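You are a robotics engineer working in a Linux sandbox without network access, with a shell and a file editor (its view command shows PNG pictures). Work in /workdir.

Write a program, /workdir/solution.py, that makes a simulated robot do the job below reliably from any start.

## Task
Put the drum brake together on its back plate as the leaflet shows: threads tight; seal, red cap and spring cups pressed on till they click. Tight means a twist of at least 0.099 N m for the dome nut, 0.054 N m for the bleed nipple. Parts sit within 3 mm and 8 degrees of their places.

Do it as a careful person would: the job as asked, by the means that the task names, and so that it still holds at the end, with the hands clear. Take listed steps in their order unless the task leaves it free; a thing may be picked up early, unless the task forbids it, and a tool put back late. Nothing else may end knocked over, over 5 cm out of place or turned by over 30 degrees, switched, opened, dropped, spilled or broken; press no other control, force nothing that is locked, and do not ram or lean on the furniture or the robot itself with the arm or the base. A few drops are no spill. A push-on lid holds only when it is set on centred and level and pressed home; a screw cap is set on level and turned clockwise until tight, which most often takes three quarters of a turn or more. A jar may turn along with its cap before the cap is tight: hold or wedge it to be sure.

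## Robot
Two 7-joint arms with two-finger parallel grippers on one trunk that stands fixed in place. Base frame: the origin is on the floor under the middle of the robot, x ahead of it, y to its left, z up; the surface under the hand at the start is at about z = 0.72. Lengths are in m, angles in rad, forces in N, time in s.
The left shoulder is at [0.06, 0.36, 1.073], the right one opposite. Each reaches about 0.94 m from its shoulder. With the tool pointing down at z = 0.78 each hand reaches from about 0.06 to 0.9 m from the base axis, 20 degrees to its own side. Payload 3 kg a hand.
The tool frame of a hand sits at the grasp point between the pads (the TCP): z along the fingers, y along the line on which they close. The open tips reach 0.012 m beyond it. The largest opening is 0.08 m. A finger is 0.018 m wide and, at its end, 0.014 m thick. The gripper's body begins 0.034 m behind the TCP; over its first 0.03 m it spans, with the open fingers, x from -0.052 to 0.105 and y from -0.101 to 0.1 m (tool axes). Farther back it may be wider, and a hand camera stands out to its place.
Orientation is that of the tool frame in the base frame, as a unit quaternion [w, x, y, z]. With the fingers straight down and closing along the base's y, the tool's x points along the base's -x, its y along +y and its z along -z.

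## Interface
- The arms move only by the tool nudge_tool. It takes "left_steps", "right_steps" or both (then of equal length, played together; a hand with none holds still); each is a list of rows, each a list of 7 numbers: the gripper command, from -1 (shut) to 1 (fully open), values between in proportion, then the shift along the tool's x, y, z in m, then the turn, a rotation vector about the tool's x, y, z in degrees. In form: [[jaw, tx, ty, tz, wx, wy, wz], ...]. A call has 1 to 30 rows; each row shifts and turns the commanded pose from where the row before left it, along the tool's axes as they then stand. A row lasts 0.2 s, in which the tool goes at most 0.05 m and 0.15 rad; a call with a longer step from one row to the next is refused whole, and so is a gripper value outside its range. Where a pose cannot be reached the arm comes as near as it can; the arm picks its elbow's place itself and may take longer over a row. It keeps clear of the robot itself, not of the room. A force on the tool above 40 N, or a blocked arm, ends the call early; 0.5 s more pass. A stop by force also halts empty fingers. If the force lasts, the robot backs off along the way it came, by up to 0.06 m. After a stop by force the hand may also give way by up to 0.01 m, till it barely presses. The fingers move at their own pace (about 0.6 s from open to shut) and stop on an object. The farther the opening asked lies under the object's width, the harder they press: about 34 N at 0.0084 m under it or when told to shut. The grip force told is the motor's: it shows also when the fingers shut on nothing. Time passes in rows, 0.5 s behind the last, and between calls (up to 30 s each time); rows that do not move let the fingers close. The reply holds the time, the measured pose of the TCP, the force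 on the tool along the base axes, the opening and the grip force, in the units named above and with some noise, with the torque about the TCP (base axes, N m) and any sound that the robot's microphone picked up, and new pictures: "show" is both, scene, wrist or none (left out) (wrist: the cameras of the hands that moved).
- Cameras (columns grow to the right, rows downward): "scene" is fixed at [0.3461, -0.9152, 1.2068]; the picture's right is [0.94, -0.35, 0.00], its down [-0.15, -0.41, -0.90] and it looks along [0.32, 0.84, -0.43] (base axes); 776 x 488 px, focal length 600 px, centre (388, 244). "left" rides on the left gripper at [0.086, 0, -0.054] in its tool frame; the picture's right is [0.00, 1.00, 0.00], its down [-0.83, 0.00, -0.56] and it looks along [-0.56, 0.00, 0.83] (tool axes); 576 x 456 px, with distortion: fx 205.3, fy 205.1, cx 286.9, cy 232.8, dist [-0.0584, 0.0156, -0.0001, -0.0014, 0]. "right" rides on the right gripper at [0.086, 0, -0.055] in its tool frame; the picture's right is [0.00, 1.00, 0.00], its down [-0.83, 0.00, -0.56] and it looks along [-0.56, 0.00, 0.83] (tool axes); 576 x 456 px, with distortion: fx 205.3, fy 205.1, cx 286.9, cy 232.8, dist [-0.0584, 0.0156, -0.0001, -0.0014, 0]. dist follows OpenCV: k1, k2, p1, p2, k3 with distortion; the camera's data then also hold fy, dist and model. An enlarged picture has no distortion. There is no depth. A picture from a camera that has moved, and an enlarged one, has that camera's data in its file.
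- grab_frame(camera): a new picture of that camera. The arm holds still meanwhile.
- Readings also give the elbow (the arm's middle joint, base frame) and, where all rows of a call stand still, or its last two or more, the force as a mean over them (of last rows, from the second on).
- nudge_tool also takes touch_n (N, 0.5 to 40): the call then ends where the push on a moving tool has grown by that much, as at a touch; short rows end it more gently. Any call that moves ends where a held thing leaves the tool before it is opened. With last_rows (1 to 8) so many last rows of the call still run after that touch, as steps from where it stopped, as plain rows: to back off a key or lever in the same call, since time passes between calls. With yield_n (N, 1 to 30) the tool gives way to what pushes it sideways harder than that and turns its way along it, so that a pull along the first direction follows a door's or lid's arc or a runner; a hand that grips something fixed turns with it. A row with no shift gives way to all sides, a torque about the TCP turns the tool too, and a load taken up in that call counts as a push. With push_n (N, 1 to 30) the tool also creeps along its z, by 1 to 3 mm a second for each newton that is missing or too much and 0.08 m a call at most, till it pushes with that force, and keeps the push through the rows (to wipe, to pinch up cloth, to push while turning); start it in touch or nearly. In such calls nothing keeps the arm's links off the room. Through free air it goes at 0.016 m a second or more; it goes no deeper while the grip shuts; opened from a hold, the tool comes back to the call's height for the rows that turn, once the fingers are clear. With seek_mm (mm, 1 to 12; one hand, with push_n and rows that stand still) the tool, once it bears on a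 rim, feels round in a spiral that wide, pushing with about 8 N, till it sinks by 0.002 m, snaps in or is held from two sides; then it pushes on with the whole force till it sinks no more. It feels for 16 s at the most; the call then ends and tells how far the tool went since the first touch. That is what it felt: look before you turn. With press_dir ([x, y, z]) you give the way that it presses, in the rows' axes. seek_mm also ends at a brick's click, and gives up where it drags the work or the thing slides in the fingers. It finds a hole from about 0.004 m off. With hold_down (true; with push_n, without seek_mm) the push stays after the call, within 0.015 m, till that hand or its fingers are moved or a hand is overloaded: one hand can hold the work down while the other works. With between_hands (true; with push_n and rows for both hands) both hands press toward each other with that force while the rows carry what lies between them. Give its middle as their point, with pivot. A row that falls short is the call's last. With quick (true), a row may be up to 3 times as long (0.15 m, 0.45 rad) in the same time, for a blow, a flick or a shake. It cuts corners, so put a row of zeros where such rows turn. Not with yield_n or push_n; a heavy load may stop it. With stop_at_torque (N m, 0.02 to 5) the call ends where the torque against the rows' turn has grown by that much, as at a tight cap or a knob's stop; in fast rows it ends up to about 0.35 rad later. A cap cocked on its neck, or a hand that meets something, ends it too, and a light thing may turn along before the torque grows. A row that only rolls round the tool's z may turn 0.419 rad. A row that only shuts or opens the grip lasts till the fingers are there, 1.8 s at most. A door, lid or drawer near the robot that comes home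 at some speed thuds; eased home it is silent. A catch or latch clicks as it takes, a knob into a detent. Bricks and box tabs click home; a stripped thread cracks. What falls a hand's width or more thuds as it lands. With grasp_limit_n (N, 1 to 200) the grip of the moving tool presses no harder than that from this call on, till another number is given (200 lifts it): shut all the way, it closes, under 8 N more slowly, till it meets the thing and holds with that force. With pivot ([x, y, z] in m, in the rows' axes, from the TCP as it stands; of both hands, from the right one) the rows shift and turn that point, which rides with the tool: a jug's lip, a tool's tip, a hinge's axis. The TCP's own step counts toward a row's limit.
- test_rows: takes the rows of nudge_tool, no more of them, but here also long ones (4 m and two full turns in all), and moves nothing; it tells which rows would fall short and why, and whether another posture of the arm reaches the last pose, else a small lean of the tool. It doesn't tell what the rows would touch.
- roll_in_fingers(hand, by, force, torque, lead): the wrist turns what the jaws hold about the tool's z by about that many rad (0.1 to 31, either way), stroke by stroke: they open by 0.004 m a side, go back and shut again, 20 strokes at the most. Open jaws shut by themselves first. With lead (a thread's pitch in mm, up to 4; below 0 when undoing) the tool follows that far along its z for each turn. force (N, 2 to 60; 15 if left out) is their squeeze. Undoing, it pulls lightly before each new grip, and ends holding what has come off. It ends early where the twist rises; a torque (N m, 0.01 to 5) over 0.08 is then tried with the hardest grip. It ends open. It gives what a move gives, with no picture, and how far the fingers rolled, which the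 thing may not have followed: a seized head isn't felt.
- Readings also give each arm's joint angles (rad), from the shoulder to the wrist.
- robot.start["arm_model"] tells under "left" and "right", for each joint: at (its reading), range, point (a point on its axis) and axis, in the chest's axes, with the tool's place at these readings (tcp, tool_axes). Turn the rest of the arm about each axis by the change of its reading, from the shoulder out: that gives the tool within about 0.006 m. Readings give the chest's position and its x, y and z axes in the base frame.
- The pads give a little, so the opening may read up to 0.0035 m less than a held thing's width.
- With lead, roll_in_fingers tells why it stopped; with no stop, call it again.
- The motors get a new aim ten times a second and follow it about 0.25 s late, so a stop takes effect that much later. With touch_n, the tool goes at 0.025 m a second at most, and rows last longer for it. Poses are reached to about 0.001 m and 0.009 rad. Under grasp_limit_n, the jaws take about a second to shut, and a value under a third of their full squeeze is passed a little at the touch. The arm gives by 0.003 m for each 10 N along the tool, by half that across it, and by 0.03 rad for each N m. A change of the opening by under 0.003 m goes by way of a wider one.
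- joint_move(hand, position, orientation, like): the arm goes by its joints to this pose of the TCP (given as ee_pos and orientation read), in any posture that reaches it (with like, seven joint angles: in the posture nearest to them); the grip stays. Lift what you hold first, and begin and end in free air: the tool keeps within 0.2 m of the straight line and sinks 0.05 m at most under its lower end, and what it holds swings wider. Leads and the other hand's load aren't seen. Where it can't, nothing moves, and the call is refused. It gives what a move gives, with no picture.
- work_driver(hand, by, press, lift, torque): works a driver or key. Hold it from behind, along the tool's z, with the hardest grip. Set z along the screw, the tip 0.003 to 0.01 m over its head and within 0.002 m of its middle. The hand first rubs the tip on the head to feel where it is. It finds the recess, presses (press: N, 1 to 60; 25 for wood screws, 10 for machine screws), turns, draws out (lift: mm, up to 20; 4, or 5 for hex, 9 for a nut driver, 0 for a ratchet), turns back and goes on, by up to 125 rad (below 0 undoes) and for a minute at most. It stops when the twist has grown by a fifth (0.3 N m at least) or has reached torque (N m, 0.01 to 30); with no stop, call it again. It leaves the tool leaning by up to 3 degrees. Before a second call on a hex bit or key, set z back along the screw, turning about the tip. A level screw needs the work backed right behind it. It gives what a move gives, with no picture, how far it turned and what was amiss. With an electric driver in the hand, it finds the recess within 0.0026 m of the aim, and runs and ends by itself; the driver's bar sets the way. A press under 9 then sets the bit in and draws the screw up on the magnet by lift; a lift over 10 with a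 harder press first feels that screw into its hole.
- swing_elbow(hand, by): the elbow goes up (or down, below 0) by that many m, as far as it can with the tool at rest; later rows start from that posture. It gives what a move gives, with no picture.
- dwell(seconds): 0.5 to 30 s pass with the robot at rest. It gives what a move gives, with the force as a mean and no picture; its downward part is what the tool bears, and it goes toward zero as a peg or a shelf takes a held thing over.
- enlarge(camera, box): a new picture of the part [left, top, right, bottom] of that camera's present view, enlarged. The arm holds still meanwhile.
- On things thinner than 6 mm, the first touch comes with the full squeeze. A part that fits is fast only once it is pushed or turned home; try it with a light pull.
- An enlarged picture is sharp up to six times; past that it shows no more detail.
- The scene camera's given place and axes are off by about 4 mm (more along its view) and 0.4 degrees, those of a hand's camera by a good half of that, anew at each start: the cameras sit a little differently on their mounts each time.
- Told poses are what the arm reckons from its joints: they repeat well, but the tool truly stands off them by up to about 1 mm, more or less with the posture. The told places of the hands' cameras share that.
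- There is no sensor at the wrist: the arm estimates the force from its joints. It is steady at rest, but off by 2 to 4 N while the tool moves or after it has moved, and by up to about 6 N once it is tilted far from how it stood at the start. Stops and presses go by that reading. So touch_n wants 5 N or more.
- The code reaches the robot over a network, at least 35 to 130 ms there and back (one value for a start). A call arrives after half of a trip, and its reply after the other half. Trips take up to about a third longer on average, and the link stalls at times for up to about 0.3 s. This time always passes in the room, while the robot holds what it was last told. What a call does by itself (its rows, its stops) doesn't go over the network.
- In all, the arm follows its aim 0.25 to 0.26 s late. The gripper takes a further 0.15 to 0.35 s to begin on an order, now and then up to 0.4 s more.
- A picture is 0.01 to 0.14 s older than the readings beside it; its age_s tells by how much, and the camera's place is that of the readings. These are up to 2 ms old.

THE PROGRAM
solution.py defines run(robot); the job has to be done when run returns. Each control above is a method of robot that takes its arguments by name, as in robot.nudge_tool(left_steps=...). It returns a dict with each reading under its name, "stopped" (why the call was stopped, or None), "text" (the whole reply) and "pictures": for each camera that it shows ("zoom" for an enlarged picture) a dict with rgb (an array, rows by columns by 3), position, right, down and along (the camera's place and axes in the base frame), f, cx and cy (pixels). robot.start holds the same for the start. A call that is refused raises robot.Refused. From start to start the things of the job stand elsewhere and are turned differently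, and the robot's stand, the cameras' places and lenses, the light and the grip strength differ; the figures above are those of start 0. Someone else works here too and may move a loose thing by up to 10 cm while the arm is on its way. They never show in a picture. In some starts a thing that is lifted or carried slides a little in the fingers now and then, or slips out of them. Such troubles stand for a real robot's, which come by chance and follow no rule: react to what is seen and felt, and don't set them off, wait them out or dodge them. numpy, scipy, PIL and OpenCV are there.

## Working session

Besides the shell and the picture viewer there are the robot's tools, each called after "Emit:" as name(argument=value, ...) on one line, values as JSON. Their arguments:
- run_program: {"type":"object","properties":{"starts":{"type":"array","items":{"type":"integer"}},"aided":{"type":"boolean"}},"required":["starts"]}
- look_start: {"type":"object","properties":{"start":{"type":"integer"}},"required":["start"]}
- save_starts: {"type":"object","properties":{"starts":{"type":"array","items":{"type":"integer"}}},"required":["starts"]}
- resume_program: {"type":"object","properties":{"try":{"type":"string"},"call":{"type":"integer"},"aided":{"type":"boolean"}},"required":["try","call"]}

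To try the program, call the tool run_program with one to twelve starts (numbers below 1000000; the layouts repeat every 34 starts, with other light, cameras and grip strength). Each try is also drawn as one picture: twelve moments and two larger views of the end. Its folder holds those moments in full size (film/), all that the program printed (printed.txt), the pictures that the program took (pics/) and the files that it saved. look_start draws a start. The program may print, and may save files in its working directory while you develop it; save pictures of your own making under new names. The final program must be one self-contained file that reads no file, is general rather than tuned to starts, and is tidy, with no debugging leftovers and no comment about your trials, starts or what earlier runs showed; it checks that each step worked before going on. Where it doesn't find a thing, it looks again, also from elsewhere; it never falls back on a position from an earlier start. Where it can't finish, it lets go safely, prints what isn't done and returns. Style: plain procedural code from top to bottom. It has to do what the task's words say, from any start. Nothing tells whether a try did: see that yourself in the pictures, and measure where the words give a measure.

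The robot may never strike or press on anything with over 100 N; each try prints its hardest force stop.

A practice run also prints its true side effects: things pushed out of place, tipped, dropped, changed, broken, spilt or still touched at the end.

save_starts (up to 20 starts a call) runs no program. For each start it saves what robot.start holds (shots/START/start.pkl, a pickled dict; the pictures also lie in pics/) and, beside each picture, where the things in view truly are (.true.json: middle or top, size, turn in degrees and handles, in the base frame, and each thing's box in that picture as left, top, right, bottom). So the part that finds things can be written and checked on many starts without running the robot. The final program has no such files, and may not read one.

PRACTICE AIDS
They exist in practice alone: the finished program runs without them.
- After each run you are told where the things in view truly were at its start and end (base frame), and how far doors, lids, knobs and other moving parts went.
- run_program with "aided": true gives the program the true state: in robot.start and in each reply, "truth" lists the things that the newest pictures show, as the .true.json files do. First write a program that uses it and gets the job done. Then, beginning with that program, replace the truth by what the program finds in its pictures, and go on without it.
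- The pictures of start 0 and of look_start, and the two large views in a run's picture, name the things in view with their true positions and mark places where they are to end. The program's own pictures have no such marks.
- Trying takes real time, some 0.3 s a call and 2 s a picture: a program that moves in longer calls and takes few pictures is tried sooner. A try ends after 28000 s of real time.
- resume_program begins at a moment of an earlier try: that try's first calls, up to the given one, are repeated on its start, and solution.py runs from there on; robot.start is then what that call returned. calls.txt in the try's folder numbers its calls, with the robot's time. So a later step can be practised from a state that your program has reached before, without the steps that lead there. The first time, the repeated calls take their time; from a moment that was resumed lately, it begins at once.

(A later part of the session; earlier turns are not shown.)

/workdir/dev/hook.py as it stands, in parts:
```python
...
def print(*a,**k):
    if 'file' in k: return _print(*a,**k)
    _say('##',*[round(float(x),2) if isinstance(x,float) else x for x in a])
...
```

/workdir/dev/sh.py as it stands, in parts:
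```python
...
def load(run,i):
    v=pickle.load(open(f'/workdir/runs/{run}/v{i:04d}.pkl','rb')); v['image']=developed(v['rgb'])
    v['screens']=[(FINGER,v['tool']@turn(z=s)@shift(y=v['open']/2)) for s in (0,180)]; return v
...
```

```bash
cd /workdir/runs; for s in 3 6 7 14 17 18 19; do echo "=========== $s"; grep '^##' 018_start$s/log.txt | grep -v 'TILE\|OVER\|stroke' | cut -c4-110 | tr '\n' ';' | sed 's/;==/\n==/g'; echo; done
```

```text
=========== 3
REFINE brake shoe 0.7 [567.86 250.06 737.74] tilt 14.19 [48, 50];drag [-140.    0.    0.] ['steady spring', 'dust cap'];drag [-140.    0.    0.] ['dust cap'];drag [-140.    0.    0.] [];drag [-10. -10.   0.] []
== hub seal [ 722. -198.  735.] call 98;   plan right 0.02 0.71;   over 2.7 False;   pressed over -0.08 True;   seated [-0.4 -0.2 -0.1  0.1  0.1 -0.6]
== wheel cylinder [ 807. -408.  742.] call 120;   plan right 0.52 0.64;   over -0.09 False;   seated [ 0.1  0.  -0.1  0.   0.2 -0.1]
== bleed nipple [ 576. -138.  731.] call 140;   plan right 0.22 0.13;   over 3.46 False;   seton [-0.2  0.2  3.8  0.1 -0.3  0. ];   seen True;   seated [-0.6  0.3 -0.8  0.1 -0.1 99.2]
== dust cap [465. -16. 727.] call 262;   plan right 1.27 1.1;   over 7.41 False;   pressed over 0.11 True;   seated [ 0.2  0.2  0.7  0.5 -0.2 -1. ]
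== brake shoe [568. 250. 738.] call 287;   plan left 4.27 0.22;   over 0.14 False;   seated [0.5 0.1 0.4 0.2 0.  0.3]
== brake shoe [655. 368. 744.] call 309;   plan left 2.01 2.7;   over 0.31 False;   seated [ 0.3  0.7  0.2  0.3 -0.1 -0.2]
== anchor link [ 638. -378.  741.] call 330;   plan right 0.26 1.54;   over 0.52 False;   seated [ 1.6 -0.5 -1.7 -0.1 -0.7 -0.1]
== dome nut [609.  62. 728.] call 351;   plan left 3.35 0.2;   over 4.82 False;   seton [-0.4 -0.7  4.8  0.  -0.2  0.1];   seen True;   seated [ -0.3   0.5  -1.    0.   -0.6 -45.5]
== dome nut [ 403. -344.  728.] call 449;   plan right 1.69 0.24;   over 5.15 False;   seton [ 0.   0.1  4.8  0.1 -0.1  0. ];   seen True;   seated [  -0.5    0.9   -0.7   -0.    -0.4 -105.7]
== adjuster strut [648. 457. 731.] call 528;   plan left 0.24 1.03;CRASH Traceback (most recent call last):;
=========== 6
REFINE adjuster strut 0.62 [562.12 209.7  738.21] tilt 137.28 [48, 50];drag [-130.  100.    0.] [];drag [0. 0. 0.] []
== hub seal [ 495. -381.  726.] call 62;   plan right 0.04 0.75;   over 1.5 False;   pressed over 0.2 True;   seated [-0.2  0.2  0.6  0.   0.  -1.3]
== wheel cylinder [ 696. -255.  751.] call 84;   plan right 0.12 0.07;   over 0.18 False;   seated [-0.3 -0.1 -0.3 -0.4  0.   0.2]
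== bleed nipple [ 543. -189.  731.] call 104;   plan left 0.48 0.11;   over 3.13 False;   seton [ 0.2 -0.1  3.3 -0.4  0.1  0.1];   seen True;   seated [ -0.   -0.2  -1.   -0.1   0.3 -98.6]
== dust cap [ 526. -269.  727.] call 191;   plan right 1.32 0.74;   over 0.69 False;   pressed over -0.4 True;   seated [ 0.3 -0.3  0.6  0.8  0.1 -0. ]
== brake shoe [617. 319. 744.] call 215;   plan left 2.45 0.39;   over 0.35 False;   seated [-0.1  0.2  0.3  0.1  0.1 -0.4]
== brake shoe [592. 407. 744.] call 239;   plan left 0.63 0.92;CRASH Traceback (most recent call last):;
=========== 7
REFINE adjuster strut 0.64 [512.98 132.35 738.59] tilt 99.64 [48, 50];drag [-30.   0.   0.] [];drag [0. 0. 0.] []
== hub seal [ 472. -249.  726.] call 61;   plan right 0.02 0.75;   over 0.57 True;   seated [-0.   0.1  0.5  0.1  0.1  0.1]
== wheel cylinder [ 620. -154.  742.] call 82;   plan right 1.64 0.61;the wheel cylinder is not where it should be;FIND wheel cylinder [ 620. -154.  742.] [(array([ 527., -151.,  742.]), 0)];REFINE wheel cylinder 0.62 [ 527.26 -150.67  742.  ] tilt 0.22 [91, 93]
== wheel cylinder [ 527. -151.  742.] call 93;   plan right 0.48 0.61;   over 0.52 False;   seated [ 0.1 -0.4  0.7  0.  -0.3 -0.3]
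== bleed nipple [ 764. -293.  731.] call 113;   plan right 0.04 0.48;   over 2.62 False;   seton [-0.4  0.4  3.4  0.1 -0.2 -0.8];   seen True;   seated [  0.3   1.   -1.    0.1  -0.3 147.3]
== dust cap [ 401. -398.  727.] call 211;   plan right 1.31 1.0;   over 7.73 False;   pressed over 0.03 True;   seated [-0.2 -0.5  0.8  0.2 -0.6 -0.6]
== brake shoe [593. 268. 744.] call 236;   plan left 0.41 0.52;   over -0.57 False;   seated [-0.4 -0.1 -0.5 -0.1  0.5 -0.1]
== brake shoe [593. 360. 744.] call 257;   plan left 0.51 0.74;   over -0.16 False;   seated [-0.2 -0.7 -0.3  0.3  0.4  0.2]
== anchor link [ 605. -383.  741.] call 281;   plan right 0.27 0.67;   over -0.68 False;   seated [ 0.3 -0.8  0.8 -0.3  0.4 -0.5]
== dome nut [ 741. -459.  728.] call 303;   plan right 1.67 0.07;   over 3.98 False;   seton [-0.3 -0.4  4.  -0.   0.3 -0.1];   seen True;   seated [ 0.5 -1.  -1.5 -0.3 -0.1 83.4]
== dome nut [ 432. -134.  728.] call 373;   plan left 1.73 0.12;   over 4.91 False;   seton [ 0.1  0.1  4.6  0.1 -0.1  0.5];   seen True;   seated [ -0.7   0.5  -1.   -0.4  -0.3 129.6]
== adjuster strut [513. 132. 739.] call 447;   plan;   plan left 5.15 0.62;   over -0.05 False;   seated [ 0.2 -0.2 -0.7  0.1  0.3  0.1]
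== steady spring [ 368. -310.  727.] call 487;   plan right 1.43 2.73;   over -0.62 False;   seated [ 0.2 -0.6 -1.5 -0.6  0.2 -1.7]
== steady spring [ 694. -293.  736.] call 511;   plan right 0.07 1.71;the steady spring cannot be set down as it is held;the steady spring cannot be set down as it is held;
=========== 14
REFINE adjuster strut 0.67 [651.79 203.57 729.71] tilt 49.38 [48, 50];REFINE bleed nipple 0.49 [592.85 -83.16 726.48] tilt 88.88 [54, 56];drag [-110.  -60.    0.] ['hub seal'];the hub seal is not where it should be;FIND hub seal [494. -29. 811.] [(array([571.,  14., 726.]), 0)];REFINE hub seal 0.74 [570.19  13.18 725.4 ] tilt 0.12 [72, 74];drag [-110.  -60.    0.] ['hub seal'];drag [-110.  -60.    0.] [];drag [-50.   0.   0.] [];drag [0. 0. 0.] []
== hub seal [465. -45. 726.] call 114;   plan left 0.03 0.71;   over 0.4 True;   seated [-0.   0.2  0.3 -0.2  0.1  0.2]
== wheel cylinder [ 679. -372.  742.] call 135;   plan right 0.26 0.78;   over -0.24 False;   seated [-0.3 -0.3 -0.1 -0.1 -0.  -0. ]
== bleed nipple [593. -83. 726.] call 157;   plan;there is no way to take hold of the bleed nipple
== bleed nipple [593. -83. 726.] call 159;   plan;there is no way to take hold of the bleed nipple
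== bleed nipple [593. -83. 726.] call 161;   plan;there is no way to take hold of the bleed nipple
== bleed nipple [593. -83. 726.] call 163;   plan;there is no way to take hold of the bleed nipple
== bleed nipple [593. -83. 726.] call 165;   plan;there is no way to take hold of the bleed nipple;gave up;
=========== 17
REFINE adjuster strut 0.65 [632.13 119.77 746.78] tilt 5.55 [48, 50];REFINE dome nut 0.53 [ 716.35 -182.76  726.97] tilt 91.77 [54, 56];REFINE dome nut 0.4 [ 647.65 -215.84  727.77] tilt 91.18 [59, 61];drag [-130.   40.    0.] [];drag [0. 0. 0.] []
== hub seal [ 475. -369.  726.] call 72;   plan right 0.02 0.72;   over -0.27 True;   seated [-0.1  0.4  0.   0.  -0.1  1.1]
== wheel cylinder [ 802. -262.  742.] call 92;   plan right 0.49 0.28;   over -0.35 False;   seated [ 0.3 -0.4 -0.7 -0.   0.1  0. ]
== bleed nipple [ 501. -239.  731.] call 112;   plan right 0.05 0.14;   over 3.38 False;   seton [-0.2  0.2  3.7  0.   0.  -0.1];   seen True;   seated [ -0.2   0.   -0.5   0.1  -0.1 -98.7]
== dust cap [ 529. -308.  727.] call 211;   plan right 1.32 0.8;   over 0.3 False;   pressed over -0.8 True;   seated [-0.2 -0.5  0.   0.3 -0.1 -0.7]
== brake shoe [609. 231. 744.] call 236;   plan left 0.43 0.07;   over 0.59 False;   seated [-0.1  0.3  0.6  0.4  0.4  0.1]
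== brake shoe [610. 323. 744.] call 258;   plan left 0.53 0.18;   over -0.04 False;   seated [ 0.1 -0.  -0.3  0.5  0.2 -0.2]
== anchor link [ 655. -433.  741.] call 278;   plan right 0.31 0.85;   over -1.53 False;   seated [ 0.1 -0.1 -1.9  0.1 -0.6 -0.3]
== dome nut [ 716. -183.  727.] call 299;   plan right 10.93 7.75;   plan right 8.4 7.36;   plan right 8.49 7.36;   plan right 8.37 7.36;the dome nut cannot be set down as it is held;the dome nut cannot be set down as it is held;
=========== 18
REFINE steady spring 0.41 [ 556.59 -123.28  724.05] tilt 93.04 [47, 49];REFINE dome nut 0.4 [ 616.57 -111.83  726.22] tilt 95.6 [52, 54];drag [0. 0. 0.] []
== hub seal [ 715. -249.  735.] call 54;   plan;there is no way to take hold of the hub seal;CRASH Traceback (most recent call last):;
=========== 19
REFINE adjuster strut 0.61 [452.59 405.41 729.32] tilt 60.97 [48, 50];drag [-50. -40.   0.] [];drag [0. 0. 0.] []
== hub seal [ 420. -214.  726.] call 63;   plan left 0.02 0.73;   over -0.16 True;   seated [-0.1 -0.3  0.1 -0.4  0.1 -0.6]
== wheel cylinder [497. -24. 742.] call 83;   plan right 0.26 0.04;   over 0.67 False;   seated [-0.1 -0.   0.1 -0.2  0.3  0.3]
== bleed nipple [ 669. -237.  740.] call 104;   plan right 0.32 0.08;   over 3.23 False;   seton [-0.1  0.1  3.7  0.  -0.  -0.2];   seen True;   seated [   0.2    0.2   -1.     0.3    0.1 -158.9]
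== dust cap [837. -10. 727.] call 178;   plan right 6.95 4.19;   over 7.84 False;   pressed over -0.12 True;   seated [-0.1  1.   0.   0.8  0.  -1. ]
== brake shoe [574. 265. 745.] call 200;   plan left 0.55 0.45;   over -0.04 False;   seated [-0.4 -0.3 -0.2 -0.   0.2 -0.1]
== brake shoe [605. 468. 744.] call 222;   plan left 0.41 1.0;   over -0.43 False;   seated [-0.3  0.2 -0.7 -0.1 -0.1  0.2]
== anchor link [ 605. -283.  741.] call 244;   plan right 3.57 1.29;   over -0.19 False;   seated [ 0.1 -0.2  0.1 -0.4  0.1 -0.7]
== dome nut [ 657. -138.  737.] call 268;   plan right 1.7 0.48;   over 4.87 False;   seton [-0.3  0.3  4.6 -0.1  0.2  0.4];   seen True;   seated [ 1.1 -0.3 -0.6  0.1 -0.  81.4]
== dome nut [ 522. -144.  737.] call 337;   plan left 1.7 0.17;   over 5.08 False;   seton [-0.6  0.2  4.8  0.1  0.   0.2];   seen True;   seated [ -0.4  -0.3  -0.4   0.3   0.  141.6]
== adjuster strut [453. 405. 729.] call 408;   plan left 4.28 3.61;   over 0.41 False;   seated [ 1.6  0.8 -0.8 -0.2 -0.4 -0.5]
== steady spring [698. 214. 727.] call 429;   plan left 2.08 2.8;the fingers met something on their way to the steady spring
== steady spring [698. 214. 727.] call 437;   plan left 2.52 2.8;   over -2.86 False;   seated [ 2.7 10.8  0.3  0.   0.   2.9]
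== steady spring [ 584. -105.  736.] call 470;   plan right 1.63 2.75;the steady spring cannot be set down as it is held;the steady spring cannot be set down as it is held;
```

```bash
cd /workdir/runs; for d in 018_*; do echo $d $(ls -t --time-style=full-iso -l $d/v*.pkl | head -1 | awk '{print $7}') $(ls -tr --time-style=full-iso -l $d/v*.pkl | head -1 | awk '{print $7}') $(ls -l --time-style=full-iso $d/log.txt $d/film.png | awk '{print $7}') $(du -sh $d | cut -f1); done; ls 018_start0 | grep -v '^v0'; df -h /workdir; ls -l --time-style=full-iso ../solution.py
```

```text
018_start0 22:48:14.032712676 21:50:49.709627541 00:00:00.000000000 22:48:17.570645538 198M
018_start14 22:00:17.568850768 21:50:46.896141800 00:00:00.000000000 22:00:21.555533779 62M
018_start17 22:09:11.720131936 21:50:46.103559622 00:00:00.000000000 22:09:18.856577254 101M
018_start18 21:53:06.780300961 21:51:27.431557766 00:00:00.000000000 21:53:18.215552791 37M
018_start19 22:17:06.303647211 21:50:10.546527232 00:00:00.000000000 22:17:13.794043552 112M
018_start2 22:21:15.677499926 21:50:11.924904146 00:00:00.000000000 22:21:24.493074639 108M
018_start3 22:19:49.860396213 21:50:11.752555687 00:00:00.000000000 22:20:06.259480575 100M
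018_start4 22:51:50.650345585 21:51:31.032005109 00:00:00.000000000 22:51:54.099394896 212M
018_start6 22:00:31.535533331 21:50:11.534080324 00:00:00.000000000 22:01:03.731531885 68M
018_start7 22:16:24.669531511 21:50:48.320058601 00:00:00.000000000 22:16:32.135490192 116M
calls.txt
film
film.png
fits.pkl
log.txt
pics
printed.txt
solution.py
Filesystem      Size  Used Avail Use% Mounted on
/dev/vda        252G  3.7G   78G   5% /
-rw-r--r-- 1 agent agent 63269 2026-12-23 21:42:44.957651989 +0000 ../solution.py
```

View /workdir/runs/018_start7/film.png

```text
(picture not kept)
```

```bash
cd /workdir/runs; for s in 0 2 3 4 6 7 17 19; do echo "=========== $s"; grep '^##' 018_start$s/log.txt | grep 'stroke\|== bleed\|== dome' | awk '{ if ($2=="==") printf "\n%s: ", $3; else printf "%d%s(%.1f) ", $6, ($NF=="True"?"T":""), $4 }'; echo; grep '^##' 018_start$s/log.txt | grep stroke | head -1; done
```

```text
=========== 0

bleed: 180(11.0) 180(11.0) 180(10.8) 180(10.8) 179(10.8) 128(10.8) 180(10.8) 179(10.8) 180(10.8) 96T(10.8) 
dome: 180(13.4) 180(13.4) 180(13.4) 180(13.4) 180(13.2) 180(13.2) 180(13.2) 180(13.2) 162(13.2) 3T(13.2) 
dome: 180(13.4) 180(13.4) 180(13.4) 180(13.4) 180(13.4) 180(13.2) 180(13.2) 180(13.2) 166T(13.2) 
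##    stroke 0 11.0 34.3 180.11 [-0.07 -0.48  0.22] False
=========== 2

bleed: 9(11.2) 115(11.2) 179(11.2) 65(11.2) 180(11.2) 164(11.2) 180(11.2) 62(10.9) 180(10.9) 25(10.9) -180(10.9) -332(10.9) 0(12.2) 18(12.2) -258(10.9) 0(10.9) -299(10.9) 0(10.9) 
dome: 180(13.4) 180(13.4) 37(13.4) 180(13.4) 180(13.4) 180(13.1) 180(13.1) 180(13.1) 180(13.1) 131T(13.4) 
dome: 180(13.4) 180(13.4) 180(13.4) 45(13.4) 179(13.4) 179(13.4) 179(13.1) 180(13.1) 179(13.1) 127(13.4) 20(14.7) 52(14.4) 46T(13.1) 
##    stroke 0 11.2 31.1 9.31 [ 0.49 -0.1  -0.65] False
=========== 3

bleed: 51(11.2) 144(11.2) 23(11.2) 79(11.2) 180(11.2) 38(10.9) 14(10.9) 129(10.9) 79(10.9) 180(10.9) 180(10.9) 27(10.9) 42(10.9) -179(10.9) -326(10.9) 0(10.9) 24(10.9) 49(10.9) 
dome: 180(13.6) 108(13.6) 180(13.6) 38(13.6) 150(13.6) 180(13.6) 169(13.6) 99(13.6) 180(13.6) 120(13.3) 40(13.6) 169(14.6) -308T(13.3) 
dome: 187(13.6) 180(13.6) 180(13.6) 180(13.6) 180(13.6) 180(13.3) 151(13.3) 180(13.3) 116(13.3) 71T(13.3) 
##    stroke 0 11.2 24.3 51.1 [ 0.35  0.51 -0.77] False
=========== 4

bleed: 112(11.3) 180(11.0) 180(11.0) 13(11.0) 17(11.0) -179(11.0) 25(11.0) -264(11.0) 0(11.0) -299(11.0) 0(11.0) -300(11.0) 0(11.0) -313(11.0) 0(11.0) -299(11.0) 0(11.0) 17(11.0) 
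dome: 180(13.6) 180(13.6) 180(13.6) 139(13.6) 180(13.3) 169(13.3) 180(13.3) 180(13.3) 179(13.3) 33T(13.3) 
dome: 27(13.6) 180(13.6) 180(13.6) 180(13.6) 180(13.6) 180(13.3) 179(13.3) 180(13.3) 180(13.3) 119(13.3) 12T(13.3) 
##    stroke 0 11.3 26.1 112.82 [0.04 0.33 0.32] False
=========== 6

bleed: 14(10.9) 180(10.9) 180(10.9) 180(10.9) 180(10.6) 145(10.6) 180(10.6) 180(10.6) 180(10.6) 180(10.6) 60T(10.9) 
##    stroke 0 10.9 42.6 14.86 [ 0.26 -0.5  -0.48] False
=========== 7

bleed: 30(11.2) 85(11.2) 113(11.2) 180(10.9) 108(10.9) 82(10.9) 180(10.9) 179(10.9) 180(10.9) 180(10.9) 84(10.9) 180(10.9) 66T(10.9) 
dome: 180(13.3) 180(13.3) 180(13.3) 180(13.3) 180(12.9) 180(12.9) 180(12.9) 180(12.9) 156T(12.9) 
dome: 180(13.3) 180(13.3) 180(13.3) 180(13.3) 180(13.3) 180(12.9) 180(12.9) 180(12.9) 172T(13.3) 
##    stroke 0 11.2 34.1 30.6 [ 0.38 -0.24 -0.23] False
=========== 17

bleed: 180(10.8) 180(10.8) 180(10.8) 180(10.8) 180(10.8) 180(10.8) 180(10.8) 180(10.8) 180(10.8) 49(11.1) 73(11.9) 50(11.6) 8(11.9) 40T(10.8) 
dome: 
##    stroke 0 10.8 40.1 180.14 [-0.03 -0.2   0.21] False
=========== 19

bleed: 179(11.1) 180(11.1) 180(11.1) 180(11.1) 180(10.8) 180(10.8) 180(10.8) 180(10.8) 180(10.8) 40T(10.8) 
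dome: 180(13.2) 180(13.2) 180(13.2) 180(13.2) 180(13.2) 180(13.2) 180(12.9) 180(12.9) 159T(12.9) 
dome: 180(13.2) 180(13.2) 180(13.2) 180(13.2) 180(12.9) 180(12.9) 180(13.2) 180(12.9) 157T(12.9) 
##    stroke 0 11.1 38.8 179.86 [ 0.08  0.05 -1.  ] False
```

```bash
cd /workdir/runs; awk '/== bleed/,/== dust/' 018_start4/log.txt | cut -c1-260 | tail -75
```

```text
c144 t219 nudge right_steps=23 stop_at_torque=0.0783 [ 505.1 -126.5  796.8] F [-1.6 -0.4  0.1] w11.0 
##    stroke 5 11.0 26.3 -179.91 [ 0.14 -0.57  0.22] False
c145 t221 nudge right_steps=1 [ 505.1 -126.5  796.8] F [-1.5 -0.3  0.3] w22.0 
c146 t224 nudge right_steps=12 [ 505.  -126.7  796.6] F [-0.1  0.4  1. ] w22.0 
c147 t224 nudge right_steps=1 [ 504.9 -126.5  796.5] F [-1.7  0.9  1. ] w22.0 
c148 t225 nudge right_steps=1 [ 505.  -126.5  796.5] F [-1.1  0.9  1.1] w11.0 
c149 t227 nudge right_steps=23 stop_at_torque=0.0783 [ 505.1 -126.3  796.6] F [-1.6  1.   2.1] w11.0 stopped in row 4 (right hand): the torque grew by the amount asked; the commanded pose is now the measured one
c150 t229 nudge right_steps=7 stop_at_torque=0.0783 [ 505.4 -126.8  796.5] F [-2.5  0.3  1.8] w11.0 
##    stroke 6 11.0 26.2 25.09 [ 0.44 -0.87 -0.08] False
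c151 t230 nudge right_steps=1 [ 505.5 -126.9  796.5] F [-1.5  0.3  1.2] w22.0 
c152 t231 nudge right_steps=4 [ 505.1 -126.7  796.3] F [-2.4  1.   0.8] w22.0 
c153 t232 nudge right_steps=1 [ 505.3 -126.6  796.4] F [-2.6  1.  -0.6] w22.0 
c154 t233 nudge right_steps=1 [ 505.4 -126.5  796.4] F [-2.4  0.7 -0.8] w11.0 
c155 t237 nudge right_steps=23 stop_at_torque=0.0783 [ 505.5 -126.   797. ] F [-0.4  1.4  0.8] w11.0 right hand out of reach, approached as far as the arm can: row 13 (row 13: joint 7 at its end (1 is at the shoulder); short by 0.0 m and 0.105 rad)
##    stroke 7 11.0 25.8 -264.54 [ 0.54 -0.07  0.42] False
c156 t239 nudge right_steps=1 [ 505.5 -126.   797. ] F [-0.9  0.4 -0.2] w22.0 
c157 t240 nudge right_steps=16 [ 505.5 -126.1  797. ] F [0.  0.5 1.4] w22.0 right hand out of reach, approached as far as the arm can: row 1 (row 1: joint 7 at its end (1 is at the shoulder); short by 0.0 m and 0.262 rad)
c158 t241 nudge right_steps=1 [ 505.5 -126.1  796.9] F [0.1 0.8 1.5] w11.0 
c159 t242 nudge right_steps=23 stop_at_torque=0.0783 [ 505.5 -126.1  796.9] F [-0.1  0.5  1.6] w11.0 right hand out of reach, approached as far as the arm can: row 1 (row 1: joint 7 at its end (1 is at the shoulder); short by 0.0 m and 0.14 rad)
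##    stroke 8 11.0 26.1 0.0 [ 0.54 -0.17  0.32] False
c160 t243 nudge right_steps=1 [ 505.5 -126.1  796.9] F [-0.4  0.5  1.7] w22.0 
c161 t245 nudge right_steps=4 [ 505.5 -126.1  796.9] F [-0.4  0.   0.8] w22.0 
c162 t246 nudge right_steps=1 [ 505.4 -126.1  796.9] F [-1.2 -0.4 -0.2] w11.0 
c163 t248 nudge right_steps=23 stop_at_torque=0.0783 [ 505.5 -125.8  796.8] F [-1.9  1.  -0.4] w11.0 right hand out of reach, approached as far as the arm can: row 9 (row 9: joint 7 at its end (1 is at the shoulder); short by 0.0 m and 0.14 rad)
##    stroke 9 11.0 25.9 -299.65 [0.54 0.13 0.22] False
c164 t250 nudge right_steps=1 [ 505.4 -125.8  796.8] F [-1.7  1.4 -0.2] w22.0 
c165 t251 nudge right_steps=20 [ 505.4 -125.9  796.8] F [-1.6  1.4 -0.2] w22.0 right hand out of reach, approached as far as the arm can: row 1 (row 1: joint 7 at its end (1 is at the shoulder); short by 0.0 m and 0.262 rad)
c166 t252 nudge right_steps=1 [ 505.4 -125.8  796.8] F [-1.   1.6 -0.6] w11.0 
c167 t253 nudge right_steps=23 stop_at_torque=0.0783 [ 505.4 -125.8  796.8] F [-0.9  1.5 -0.4] w11.0 right hand out of reach, approached as far as the arm can: row 1 (row 1: joint 7 at its end (1 is at the shoulder); short by 0.0 m and 0.14 rad)
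##    stroke 10 11.0 25.9 0.0 [0.44 0.13 0.22] False
c168 t254 nudge right_steps=1 [ 505.4 -125.8  796.8] F [-0.6  1.4 -0.7] w22.0 
c169 t256 nudge right_steps=4 [ 505.5 -126.1  796.7] F [-1.7 -0.1 -0.1] w22.0 
c170 t257 nudge right_steps=1 [ 505.5 -126.1  796.7] F [-1.   0.2  0. ] w11.0 
c171 t260 nudge right_steps=23 stop_at_torque=0.0783 [ 505.5 -125.8  796.9] F [ 0.7 -1.1  1.8] w11.0 right hand out of reach, approached as far as the arm can: row 9 (row 9: joint 7 at its end (1 is at the shoulder); short by 0.0 m and 0.14 rad)
##    stroke 11 11.0 26.1 -300.24 [0.54 0.13 0.32] False
c172 t261 nudge right_steps=1 [ 505.3 -125.7  797.9] F [-0.6 -0.2  0.2] w22.0 
c173 t262 nudge right_steps=20 [ 505.3 -125.8  797.8] F [-0.8  0.   0.3] w22.0 right hand out of reach, approached as far as the arm can: row 1 (row 1: joint 7 at its end (1 is at the shoulder); short by 0.0 m and 0.262 rad)
c174 t263 nudge right_steps=1 [ 505.3 -125.7  797.8] F [-1.   0.4  0.3] w11.0 
c175 t264 nudge right_steps=23 stop_at_torque=0.0783 [ 505.3 -125.7  797.8] F [-1.4  0.7  0.2] w11.0 right hand out of reach, approached as far as the arm can: row 1 (row 1: joint 7 at its end (1 is at the shoulder); short by 0.0 m and 0.14 rad)
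##    stroke 12 11.0 26.1 0.0 [0.34 0.23 1.22] False
c176 t265 nudge right_steps=1 [ 505.3 -125.7  797.8] F [-0.9  0.5  0. ] w22.0 
c177 t266 nudge right_steps=4 [ 505.3 -125.5  798. ] F [ 0.2  0.9 -1.4] w22.0 
c178 t267 nudge right_steps=1 [ 505.4 -125.5  797.9] F [ 0.8  0.6 -0.4] w11.0 
c179 t269 nudge right_steps=23 stop_at_torque=0.0783 [ 505.4 -125.8  797.9] F [-2.5  0.   0.8] w11.0 stopped in row 7 (right hand): the torque grew by the amount asked; the commanded pose is now the measured one
c180 t271 nudge right_steps=7 stop_at_torque=0.0783 [ 505.3 -125.8  797.8] F [-0.6  0.   1.3] w11.0 
##    stroke 13 11.0 25.9 -313.83 [0.34 0.13 1.22] False
c181 t272 nudge right_steps=1 [ 505.3 -125.9  797.8] F [-1.  -0.3  0.9] w22.0 
c182 t273 nudge right_steps=20 [ 505.4 -125.9  797.9] F [-0.5 -0.2 -0.2] w22.0 right hand out of reach, approached as far as the arm can: row 2 (row 2: joint 7 at its end (1 is at the shoulder); short by 0.0 m and 0.262 rad)
c183 t275 nudge right_steps=1 [ 505.4 -125.8  797.9] F [-1.1 -0.1  0.6] w11.6 
c184 t276 nudge right_steps=23 stop_at_torque=0.0783 [ 505.5 -125.9  797.8] F [-1.  -0.3  0.2] w11.0 right hand out of reach, approached as far as the arm can: row 1 (row 1: joint 7 at its end (1 is at the shoulder); short by 0.0 m and 0.14 rad)
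##    stroke 14 11.0 26.4 0.0 [0.54 0.03 1.22] False
c185 t277 nudge right_steps=1 [ 505.5 -125.9  797.8] F [-0.9 -0.4  0.2] w22.0 
c186 t278 nudge right_steps=4 [ 505.6 -125.6  798. ] F [-1.3  0.6  0.3] w22.0 
c187 t279 nudge right_steps=1 [ 505.6 -125.6  798. ] F [-0.3  0.5  0.1] w22.0 
c188 t280 nudge right_steps=1 [ 505.5 -125.6  798. ] F [-0.5  0.7  0.4] w11.0 
c189 t283 nudge right_steps=23 stop_at_torque=0.0783 [ 505.2 -125.9  797.9] F [-0.3  0.4  0.5] w11.0 right hand out of reach, approached as far as the arm can: row 9 (row 9: joint 7 at its end (1 is at the shoulder); short by 0.0 m and 0.14 rad)
##    stroke 15 11.0 25.6 -299.86 [0.24 0.03 1.32] False
c190 t284 nudge right_steps=1 [ 505.2 -125.9  797.9] F [-1.8  0.8  0.4] w22.0 
c191 t285 nudge right_steps=20 [ 505.2 -125.9  797.9] F [-1.7  0.8  0.5] w22.0 right hand out of reach, approached as far as the arm can: row 1 (row 1: joint 7 at its end (1 is at the shoulder); short by 0.0 m and 0.262 rad)
c192 t286 nudge right_steps=1 [ 505.1 -125.9  797.9] F [-2.4  1.   0.6] w11.0 
c193 t287 nudge right_steps=23 stop_at_torque=0.0783 [ 505.1 -125.9  797.9] F [-2.2  1.   0.8] w11.0 right hand out of reach, approached as far as the arm can: row 1 (row 1: joint 7 at its end (1 is at the shoulder); short by 0.0 m and 0.14 rad)
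##    stroke 16 11.0 25.5 0.0 [0.14 0.03 1.32] False
c194 t288 nudge right_steps=1 [ 505.1 -125.9  797.9] F [-1.9  0.8  0.5] w22.0 
c195 t290 nudge right_steps=4 [ 504.7 -125.9  797.7] F [-1.8  0.3 -0.6] w22.0 
c196 t291 nudge right_steps=1 [ 504.8 -125.7  797.6] F [-1.4  0.7 -0.7] w11.0 
c197 t292 nudge right_steps=23 stop_at_torque=0.0783 [ 504.8 -125.6  797.6] F [-2.4  1.5 -0.7] w11.0 stopped in row 3 (right hand): the torque grew by the amount asked; the commanded pose is now the measured one
c198 t294 nudge right_steps=7 stop_at_torque=0.0783 [ 504.9 -125.7  797.6] F [-0.9  1.1 -1.1] w11.0 
##    stroke 17 11.0 26.3 17.77 [-0.06  0.23  1.02] False
c199 t295 nudge right_steps=1 [ 504.8 -125.7  797.6] F [-1.   1.  -1.2] w22.0 
c200 t296 nudge right_steps=4 [ 504.5 -125.6  797.3] F [-0.6  0.9  0.9] w22.0 
c201 t298 nudge right_steps=5 [ 504.8 -125.8  822.9] F [-0.8  0.2  0.9] w22.0 
   fit bleed nipple v[202] sight met 0.72 step [ 0.08  0.03  0.8  -0.09  0.14  0.63] at [ 505.04 -125.9   786.  ] 0.4s
##    seen True
##    seated [-0.4 -0.4  0.8  0.1  0.2 76.6]
## == dust cap [ 634. -149.  727.] call 202
```

```bash
cd /workdir/runs; grep -h -o 'heard.*' 018_*/log.txt | cut -c1-40 | sort | uniq -c | sort -rn | head; for s in 3 6; do echo ==== $s; grep -B16 REFUSED 018_start$s/log.txt | cut -c1-330; done; echo; grep -h 'out of reach' 018_*/log.txt | grep -v 'joint 7' | cut -c1-250 | head -20
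```

```text
      9 heard: snap
      2 heard: snap | stops so far: 1, the harde
      2 heard: snap | stopped in row 9 (right ha
      2 heard: snap | stopped in row 9 (left han
      2 heard: snap | stopped in row 10 (right h
==== 3
## == adjuster strut [648. 457. 731.] call 528
##    plan left 0.24 1.03
c529 t927 nudge left_steps=1 [ 381.2  500.  1001.4] F [-0.6  0.1 -1.7] w16.4 
c530 t934 nudge right_steps=30 [ 431.1 -402.6  970. ] F [0.1 1.3 2.7] w24.2 
c531 t936 nudge right_steps=7 [ 378.4 -499.2  999.2] F [1.  2.7 0.3] w24.2 
c532 t940 nudge left_steps=19 [648.4 456.8 764.2] F [-1.6 -0.6 -1.2] w16.4 
   fit adjuster strut v[533] sight met 0.72 step [ 0.61 -0.65  1.36 -0.08  0.26 -0.21] at [648.61 456.35 732.36] 0.2s
c534 t941 nudge left_steps=2 [648.4 457.1 761.8] F [-1.5 -1.3 -0.2] w16.4 
c535 t942 nudge left_steps=2 [649.1 456.  759.6] F [-0.9 -0.4 -0.5] w16.4 
c536 t944 nudge left_steps=4 touch_n=8 [648.5 455.9 750.7] F [-0.2 -1.7  0.4] w16.4 
c537 t945 nudge left_steps=1 [648.5 455.9 750.7] F [-1.1 -1.4  2.8] w3.1 
c538 t947 nudge left_steps=6 [648.6 456.3 772.3] F [-0.9 -1.7 -1.3] w3.1 
   fit adjuster strut v[539] sight_held met 0.73 step [-0.08  0.55  0.92  0.4  -0.39 -0.05] at [648.48 457.27 754.88] 0.2s
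c540 t952 nudge left_steps=26 [669.2 -19.1 856.7] F [-0.9 -1.5 -0.6] w3.1 left hand out of reach, approached as far as the arm can: row 20 (row 20: joint 1 at its end (1 is at the shoulder); short by 0.005 m and 0.0 rad)
c541 t953 nudge left_steps=7 [668.6 -19.  857.3] F [-0.6 -1.1 -1.1] w3.1 left hand out of reach, approached as far as the arm can: row 2 (row 2: joint 1 at its end (1 is at the shoulder); short by 0.016 m and 0.017 rad)
c542 t954 nudge left_steps=7 [669.4 -17.8 904.2] F [-2.3 -0.7 -2.6] w3.1 left hand out of reach, approached as far as the arm can: row 5 (row 5: joint 1 at its end (1 is at the shoulder); short by 0.012 m and 0.0 rad)
REFUSED joint_move Refused('it found no way there; nothing moved')
==== 6
##    seated [-0.1  0.2  0.3  0.1  0.1 -0.4]
## == brake shoe [592. 407. 744.] call 239
##    plan left 0.63 0.92
c240 t422 nudge left_steps=1 [662.7 136.3 797.5] F [ 0.9 -1.4  0.4] w18.2 
c241 t426 nudge left_steps=18 [566.6 434.4 780.2] F [ 1.3 -2.4 -0.3] w18.2 
   fit brake shoe v[242] sight met 0.77 step [-0.03  0.36  0.19 -0.09  0.28 -0.46] at [591.97 407.36 743.94] 0.3s
c243 t428 nudge left_steps=2 [565.9 435.1 777. ] F [ 0.9 -1.7 -1.7] w18.2 
c244 t429 nudge left_steps=2 [566.3 435.7 775.6] F [ 0.7 -2.  -0.1] w18.2 
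c245 t431 nudge left_steps=7 touch_n=8 [566.3 435.6 759.4] F [ 0.  -1.1  0.8] w18.2 
c246 t432 nudge left_steps=1 [566.3 435.5 759.5] F [ 0.3 -1.6  0.3] w6.2 
c247 t434 nudge left_steps=6 [566.5 435.6 781.3] F [-0.1  0.5 -2.9] w6.2 
   fit brake shoe v[248] sight_held met 0.81 step [-0.6   0.21  0.04  0.29  0.07 -0.58] at [591.43 407.92 765.78] 0.1s
c249 t441 nudge left_steps=30 [616.2 206.3 857.9] F [-0.1 -2.  -3.9] w6.2 
c250 t446 nudge left_steps=29 [664.8 -18.4 857.2] F [ 1.  -2.2 -1. ] w6.2 left hand out of reach, approached as far as the arm can: row 26 (row 26: joint 1 at its end (1 is at the shoulder); short by 0.003 m and 0.017 rad)
c251 t448 nudge left_steps=6 [666.  -17.5 808.6] F [ 0.2 -0.9 -2.1] w6.2 
c252 t451 nudge left_steps=11 [667.7 -16.4 901.9] F [ 2.1 -2.8 -2.8] w6.2 left hand out of reach, approached as far as the arm can: row 9 (row 9: joint 1 at its end (1 is at the shoulder); short by 0.012 m and 0.0 rad)
REFUSED joint_move Refused('it found no way there; nothing moved')

c540 t952 nudge left_steps=26 [669.2 -19.1 856.7] F [-0.9 -1.5 -0.6] w3.1 left hand out of reach, approached as far as the arm can: row 20 (row 20: joint 1 at its end (1 is at the shoulder); short by 0.005 m and 0.0 rad)
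c541 t953 nudge left_steps=7 [668.6 -19.  857.3] F [-0.6 -1.1 -1.1] w3.1 left hand out of reach, approached as far as the arm can: row 2 (row 2: joint 1 at its end (1 is at the shoulder); short by 0.016 m and 0.017 rad)
c542 t954 nudge left_steps=7 [669.4 -17.8 904.2] F [-2.3 -0.7 -2.6] w3.1 left hand out of reach, approached as far as the arm can: row 5 (row 5: joint 1 at its end (1 is at the shoulder); short by 0.012 m and 0.0 rad)
c250 t446 nudge left_steps=29 [664.8 -18.4 857.2] F [ 1.  -2.2 -1. ] w6.2 left hand out of reach, approached as far as the arm can: row 26 (row 26: joint 1 at its end (1 is at the shoulder); short by 0.003 m and 0.017 rad)
c252 t451 nudge left_steps=11 [667.7 -16.4 901.9] F [ 2.1 -2.8 -2.8] w6.2 left hand out of reach, approached as far as the arm can: row 9 (row 9: joint 1 at its end (1 is at the shoulder); short by 0.012 m and 0.0 rad)
```

```bash
cd /workdir/runs; awk '/== adjuster/,/== steady/' 018_start4/log.txt | cut -c1-250 | head -90
```

```text
## == adjuster strut [579. 428. 731.] call 459
##    plan left 0.67 0.09
c460 t796 nudge left_steps=1 [ 380.1  500.4 1000.2] F [ 0.2 -1.   1.2] w15.9 
c461 t803 nudge right_steps=30 [ 425.4 -250.3  920.1] F [-2.1  0.2 -1. ] w24.1 
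c462 t809 nudge right_steps=29 [ 380.8 -499.7  998.3] F [-0.7 -0.1  1.8] w24.1 
c463 t813 nudge left_steps=15 [579.3 428.2 764.4] F [-0.2 -6.   1. ] w15.9 
   fit adjuster strut v[464] sight met 0.69 step [ 3.12  2.21 -1.33  0.11 -0.19 -0.43] at [582.12 430.21 729.67] 0.2s
c465 t814 nudge left_steps=1 [579.1 428.5 764.6] F [ 0.  -4.8  0.9] w15.9 
c466 t817 nudge left_steps=10 [581.4 429.8 762.9] F [ 0.5 -2.2  1.6] w15.9 
   fit adjuster strut v[467] sight met 0.71 step [-0.17  0.03 -0.43  0.18 -0.11  0.07] at [581.94 430.24 729.24] 0.2s
c468 t818 nudge left_steps=2 [582.6 429.6 760.4] F [ 0.2 -2.5  3. ] w15.9 
c469 t819 nudge left_steps=2 [582.1 430.1 757.9] F [ 0.6 -1.2  2.8] w15.9 
c470 t821 nudge left_steps=5 touch_n=8 [581.9 431.  750.5] F [-0.3 -1.9  4.5] w15.9 stopped in row 5 (left hand): the force on the tool changed by as much as was asked; the commanded pose now lies on the row's line, as far along as the tool got
## the fingers met something on their way to the adjuster strut
c471 t822 nudge left_steps=1 [581.9 431.  750.5] F [ 0.5 -1.6  3.4] w22.0 
c472 t824 nudge left_steps=7 [581.  430.4 789.4] F [ 1.3 -0.9  2.1] w22.0 
## == adjuster strut [582. 430. 729.] call 472
##    plan left 1.26 0.09
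c473 t825 nudge left_steps=1 [581.  430.1 789.9] F [ 0.1 -0.8  1.5] w15.9 
c474 t832 nudge left_steps=30 [581.6 430.4 842. ] F [ 2.7 -3.6  1.7] w15.9 
c475 t838 nudge left_steps=27 [581.6 430.7 763.5] F [ 1.8 -1.7  3.5] w15.9 
   fit adjuster strut v[476] sight met 0.61 step [-6.06 -4.08  0.29 -0.16  0.18  0.11] at [575.88 426.17 729.53] 0.3s
c477 t839 nudge left_steps=1 [581.3 430.2 762.9] F [ 2.5 -1.6  3.1] w15.9 
c478 t841 nudge left_steps=10 [575.9 426.1 762.9] F [ 1.1 -1.4  1.6] w15.9 
   fit adjuster strut v[479] sight met 0.64 step [ 0.51  0.08 -0.24 -0.09  0.25 -0.18] at [576.4  426.25 729.29] 0.7s
c480 t843 nudge left_steps=2 [576.3 426.5 761.2] F [ 0.8 -3.2  4. ] w15.9 
c481 t844 nudge left_steps=2 [576.7 426.4 758.3] F [ 0.3 -2.4  1.6] w15.9 
c482 t846 nudge left_steps=5 touch_n=8 [576.9 426.4 750.4] F [ 0.3 -2.7  3.6] w15.9 stopped in row 5 (left hand): the force on the tool changed by as much as was asked; the commanded pose now lies on the row's line, as far along as the tool got
## the fingers met something on their way to the adjuster strut
c483 t847 nudge left_steps=1 [576.9 426.4 750.4] F [ 1.2 -3.   2.8] w22.0 
c484 t849 nudge left_steps=7 [576.5 426.1 790.2] F [ 0.5 -1.9  0.6] w22.0 
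## == adjuster strut [576. 426. 729.] call 484
##    plan left 4.7 0.09
c485 t850 nudge left_steps=1 [576.5 426.  790. ] F [-0.3 -2.1  0.8] w15.9 
c486 t857 nudge left_steps=30 [576.2 426.2 841.5] F [ 1.  -2.3  2.4] w15.9 
c487 t863 nudge left_steps=27 [576.8 426.2 762.3] F [ 2.9 -1.4  3.1] w15.9 
   fit adjuster strut v[488] sight met 0.69 step [ 6.35  4.19 -0.19  0.03 -0.27 -0.07] at [582.74 430.44 729.1 ] 0.4s
c489 t864 nudge left_steps=1 [576.7 426.3 762.6] F [ 2.7 -2.   3. ] w15.9 
c490 t867 nudge left_steps=10 [581.9 430.6 763.1] F [ 0.7 -0.8  3.2] w15.9 
   fit adjuster strut v[491] sight met 0.70 step [-0.22 -0.17  0.09  0.13 -0.17  0.14] at [582.53 430.27 729.18] 0.3s
c492 t868 nudge left_steps=2 [582.2 429.5 760.7] F [ 0.9 -2.2  2.2] w15.9 
c493 t869 nudge left_steps=2 [582.5 430.8 758.2] F [ 1.2 -2.1  1.8] w15.9 
c494 t871 nudge left_steps=5 touch_n=8 [583.  430.6 750.5] F [ 0.5 -0.7  1.3] w15.9 stopped in row 5 (left hand): the force on the tool changed by as much as was asked; the commanded pose now lies on the row's line, as far along as the tool got
## the fingers met something on their way to the adjuster strut
c495 t872 nudge left_steps=1 [583.1 430.6 750.5] F [ 1.  -1.1  1.9] w22.0 
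c496 t874 nudge left_steps=7 [582.1 430.4 790. ] F [ 0.5 -1.5  0.8] w22.0 
## == adjuster strut [583. 430. 729.] call 496
##    plan left 2.72 2.09
c497 t876 nudge left_steps=1 [582.1 430.4 789.9] F [ 0.7 -1.5  0.8] w15.9 
c498 t879 nudge left_steps=13 [578.2 426.  762. ] F [-0.3 -1.4  3.2] w15.9 
   fit adjuster strut v[499] sight met 0.69 step [ 0.47  0.87  1.87  0.09 -0.27 -0.18] at [583.   431.15 731.06] 0.3s
c500 t880 nudge left_steps=2 [578.2 427.3 760. ] F [ 1.  -3.   4.2] w15.9 
c501 t881 nudge left_steps=2 [578.3 427.3 756.8] F [ 1.4 -2.3  2.8] w15.9 
c502 t884 nudge left_steps=4 touch_n=8 [578.6 427.7 751.3] F [ 0.4 -1.6  2.6] w15.9 stopped in row 4 (left hand): the force on the tool changed by as much as was asked; the commanded pose now lies on the row's line, as far along as the tool got
## the fingers met something on their way to the adjuster strut
c503 t885 nudge left_steps=1 [578.6 427.7 751.3] F [ 0.3 -1.9  2.4] w22.0 
c504 t887 nudge left_steps=7 [578.7 427.  790.8] F [ 0.6 -1.3  1.8] w22.0 
## == adjuster strut [583. 431. 731.] call 504
##    plan left 5.33 0.09
c505 t888 nudge left_steps=1 [578.7 427.  790.8] F [-0.1 -1.5  2. ] w15.9 
c506 t894 nudge left_steps=30 [582.2 430.3 841.4] F [ 0.8 -3.1  2.2] w15.9 
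c507 t897 nudge left_steps=10 [583.  431.6 764.4] F [ 1.4 -1.9  1.3] w15.9 
   fit adjuster strut v[508] sight met 0.67 step [-4.7  -3.03  1.18  0.09  0.29  0.09] at [578.31 428.11 732.24] 0.3s
c509 t898 nudge left_steps=1 [582.9 431.5 764.6] F [ 1.5 -1.3  1. ] w15.9 
c510 t901 nudge left_steps=10 [577.9 428.  766.2] F [ 1.5 -2.3  4.1] w15.9 
   fit adjuster strut v[511] sight met 0.65 step [ 0.39  0.06 -0.44 -0.08  0.19 -0.01] at [578.69 428.17 732.66] 0.2s
c512 t902 nudge left_steps=2 [577.9 428.8 764.2] F [ 0.4 -2.4  2. ] w15.9 
c513 t903 nudge left_steps=2 [578.9 427.4 761.5] F [ 1.6 -3.2  3.5] w15.9 
c514 t904 nudge left_steps=5 touch_n=8 [579.5 427.5 750. ] F [ 0.2 -2.6  4.3] w15.9 
c515 t906 nudge left_steps=1 [579.5 427.4 750.1] F [ 1.3 -2.4  3.1] w3.2 
c516 t907 nudge left_steps=6 [578.8 427.2 771.5] F [ 0.3 -0.7  0.6] w3.2 
   fit adjuster strut v[517] sight_held met 0.68 step [ 0.08 -0.04 -0.04 -0.34  0.31 -0.27] at [578.75 427.1  754.01] 0.1s
c518 t913 nudge left_steps=26 [502.  -94.8 800.4] F [-0.6 -3.3  2.1] w3.2 
   fit adjuster strut v[519] sight_held met 0.66 step [-0.05 -0.16 -0.18 -0.62  0.06 -0.12] at [502.03 -95.13 782.73] 0.2s
   fit back plate v[519, 520] sight_plate met 0.55 step [ 1.06 -0.39  0.25  0.6   0.2  -0.66] at [498.57 -61.62 721.  ] 0.4s
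   fit brake shoe v[519, 520] sight_seated met 0.39 step [-0.05 -1.55 -0.36  0.86 -0.22  1.02] at [542.8  -55.   759.55] 0.1s
   fit brake shoe v[519, 520] sight_seated met 0.68 step [-0.87 -0.7  -1.1   0.41  0.3  -0.4 ] at [453.1  -63.72 757.05] 0.1s
c521 t916 nudge left_steps=3 [500.9 -95.4 798.8] F [ 1.1 -1.4  2.3] w3.2 
c522 t916 nudge left_steps=2 [500.7 -95.4 796.4] F [ 2.2 -1.4  2.3] w3.2 
c523 t918 nudge left_steps=2 [501.4 -95.6 793.6] F [ 1.4 -3.5  1.4] w3.2 
c524 t919 nudge left_steps=2 [501.7 -95.5 791.4] F [-0.4 -2.8  0.5] w3.2 
c525 t920 nudge left_steps=13 touch_n=6 [501.3 -96.4 788.2] F [ 0.2 -3.2  2.8] w3.2 stopped in row 7 (left hand): the force on the tool changed by as much as was asked; the commanded pose now lies on the row's line, as far along as the tool got
##    over 6.4 False
c526 t930 nudge left_steps=8 push_n=8 seek_mm=4 [501.1 -96.  781.4] F [ 0.  -3.2  3.1] w3.2 the left tool went since the first touch: [-0.0003, 0.0003, -0.0068] | stopped in row 8 (left hand): it sank and bears again, or is held from two sides; the c
c527 t931 nudge left_steps=1 [501.  -95.9 783.5] F [ 1.1 -3.4  0.9] w3.2 
##    seek over 1.7
c528 t932 nudge left_steps=1 [501. -96. 784.] F [ 0.5 -3.5  1.7] w10.1 
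c529 t933 nudge left_steps=5 [501.2 -96.2 808.4] F [ 2.8 -2.   1.7] w10.1 
   fit adjuster strut v[530] sight met 0.71 step [ 0.07  0.46 -1.8   0.04  0.32  0.17] at [501.28 -95.41 764.04] 0.5s
##    seated [ 0.2  0.2 -0.1 -0.1 -0.5 -0. ]
```

```bash
cd /workdir; python3 -c "
import pickle,numpy as np
s=pickle.load(open('shots/3/start.pkl','rb'))
for h in ('left','right'):
    m=s['arm_model'][h]
    print(h, {k:v for k,v in m.items() if k!='joints'})
    for j in m.get('joints',[]): print(j)
print([k for k in s])
"; cat dev/kin.py; sed -n '525,545p' runs/018_start3/calls.txt | cut -c1-200
```

```text
left {'at': [0.37664, 0.04852, 0.09739, 2.05146, -0.00559, 1.04144, 0.477], 'range': [[-2.86234, 2.86234], [-1.72788, 1.72788], [-2.86234, 2.86234], [0.10472, 3.03687], [-2.86234, 2.86234], [-0.57596, 3.12414], [-3.64774, 2.07694]], 'point': [[0.06, 0.36, 0.0], [0.06, 0.36, 0.0], [0.0743, 0.3544, 0.3156], [0.1476, 0.3167, 0.3116], [0.4794, 0.1459, 0.1891], [0.4794, 0.1459, 0.1891], [0.5576, 0.1056, 0.0821]], 'axis': [[0.0, 0.0, -1.0], [0.3678, 0.9299, 0.0], [-0.0451, 0.0178, -0.9988], [0.4563, 0.8898, -0.0047], [-0.7671, 0.3961, 0.5046], [0.4588, 0.8885, 0.0], [-0.0004, 0.0001, 1.0]], 'slides': [False, False, False, False, False, False, False], 'tcp': [0.5576, 0.1055, -0.0179], 'tool_axes': [[-1.0, -0.0003, -0.0003], [-0.0003, 1.0, -0.0001], [0.0004, -0.0001, -1.0]]}
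right {'at': [-0.00192, -0.38868, 0.08308, 2.59129, 0.0391, 0.93881, 0.05236], 'range': [[-2.86234, 2.86234], [-1.72788, 1.72788], [-2.86234, 2.86234], [0.10472, 3.03687], [-2.86234, 2.86234], [-0.57596, 3.12414], [-3.64774, 2.07694]], 'point': [[0.06, -0.36, 0.0], [0.06, -0.36, 0.0], [-0.0597, -0.3598, 0.2924], [0.0164, -0.3531, 0.3236], [0.3741, -0.3312, 0.163], [0.3741, -0.3312, 0.163], [0.4619, -0.3266, 0.0559]], 'axis': [[0.0, 0.0, 1.0], [0.0019, 1.0, 0.0], [-0.3789, 0.0007, 0.9254], [-0.075, 0.9967, -0.0315], [0.8054, 0.0419, -0.5913], [-0.0519, 0.9987, 0.0001], [-0.0008, 0.0001, -1.0]], 'slides': [False, False, False, False, False, False, False], 'tcp': [0.4618, -0.3266, -0.0441], 'tool_axes': [[-1.0, 0.0004, 0.0008], [0.0004, 1.0, 0.0001], [-0.0008, 0.0001, -1.0]]}
['stopped', 'text', 'time', 'left_ee_pos', 'left_orientation', 'left_force', 'left_moment', 'left_grip_width', 'left_gripper_force', 'left_joint angles', 'left_elbow', 'right_ee_pos', 'right_orientation', 'right_force', 'right_moment', 'right_grip_width', 'right_gripper_force', 'right_joint angles', 'right_elbow', 'chest position', 'chest axes', 'pictures', 'arm_model']
import numpy as np
from scipy.spatial.transform import Rotation as Rot
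def fk(m,q):
    R=np.eye(3);t=np.zeros(3);pts=[];axs=[]
    for p,a,q0,qi in zip(m['point'],m['axis'],m['at'],q):
        p=np.array(p);a=np.array(a)/np.linalg.norm(a)
        pts.append(R@p+t);axs.append(R@a)
        Q=Rot.from_rotvec(a*(qi-q0)).as_matrix()
        t=R@(p-Q@p)+t;R=R@Q
    return R@np.array(m['tcp'])+t,R@np.array(m['tool_axes']).T,np.array(pts),np.array(axs)
525 922.0 s nudge_tool
526 923.5 s nudge_tool
527 925.1 s nudge_tool
528 925.1 s enlarge
529 927.2 s nudge_tool
530 933.8 s nudge_tool
531 935.7 s nudge_tool
532 940.1 s nudge_tool
533 940.2 s enlarge
534 941.4 s nudge_tool
535 942.4 s nudge_tool
536 943.8 s nudge_tool
537 945.0 s nudge_tool
538 946.7 s nudge_tool
539 946.8 s enlarge
540 951.8 s nudge_tool
541 952.8 s nudge_tool
542 954.3 s nudge_tool
```

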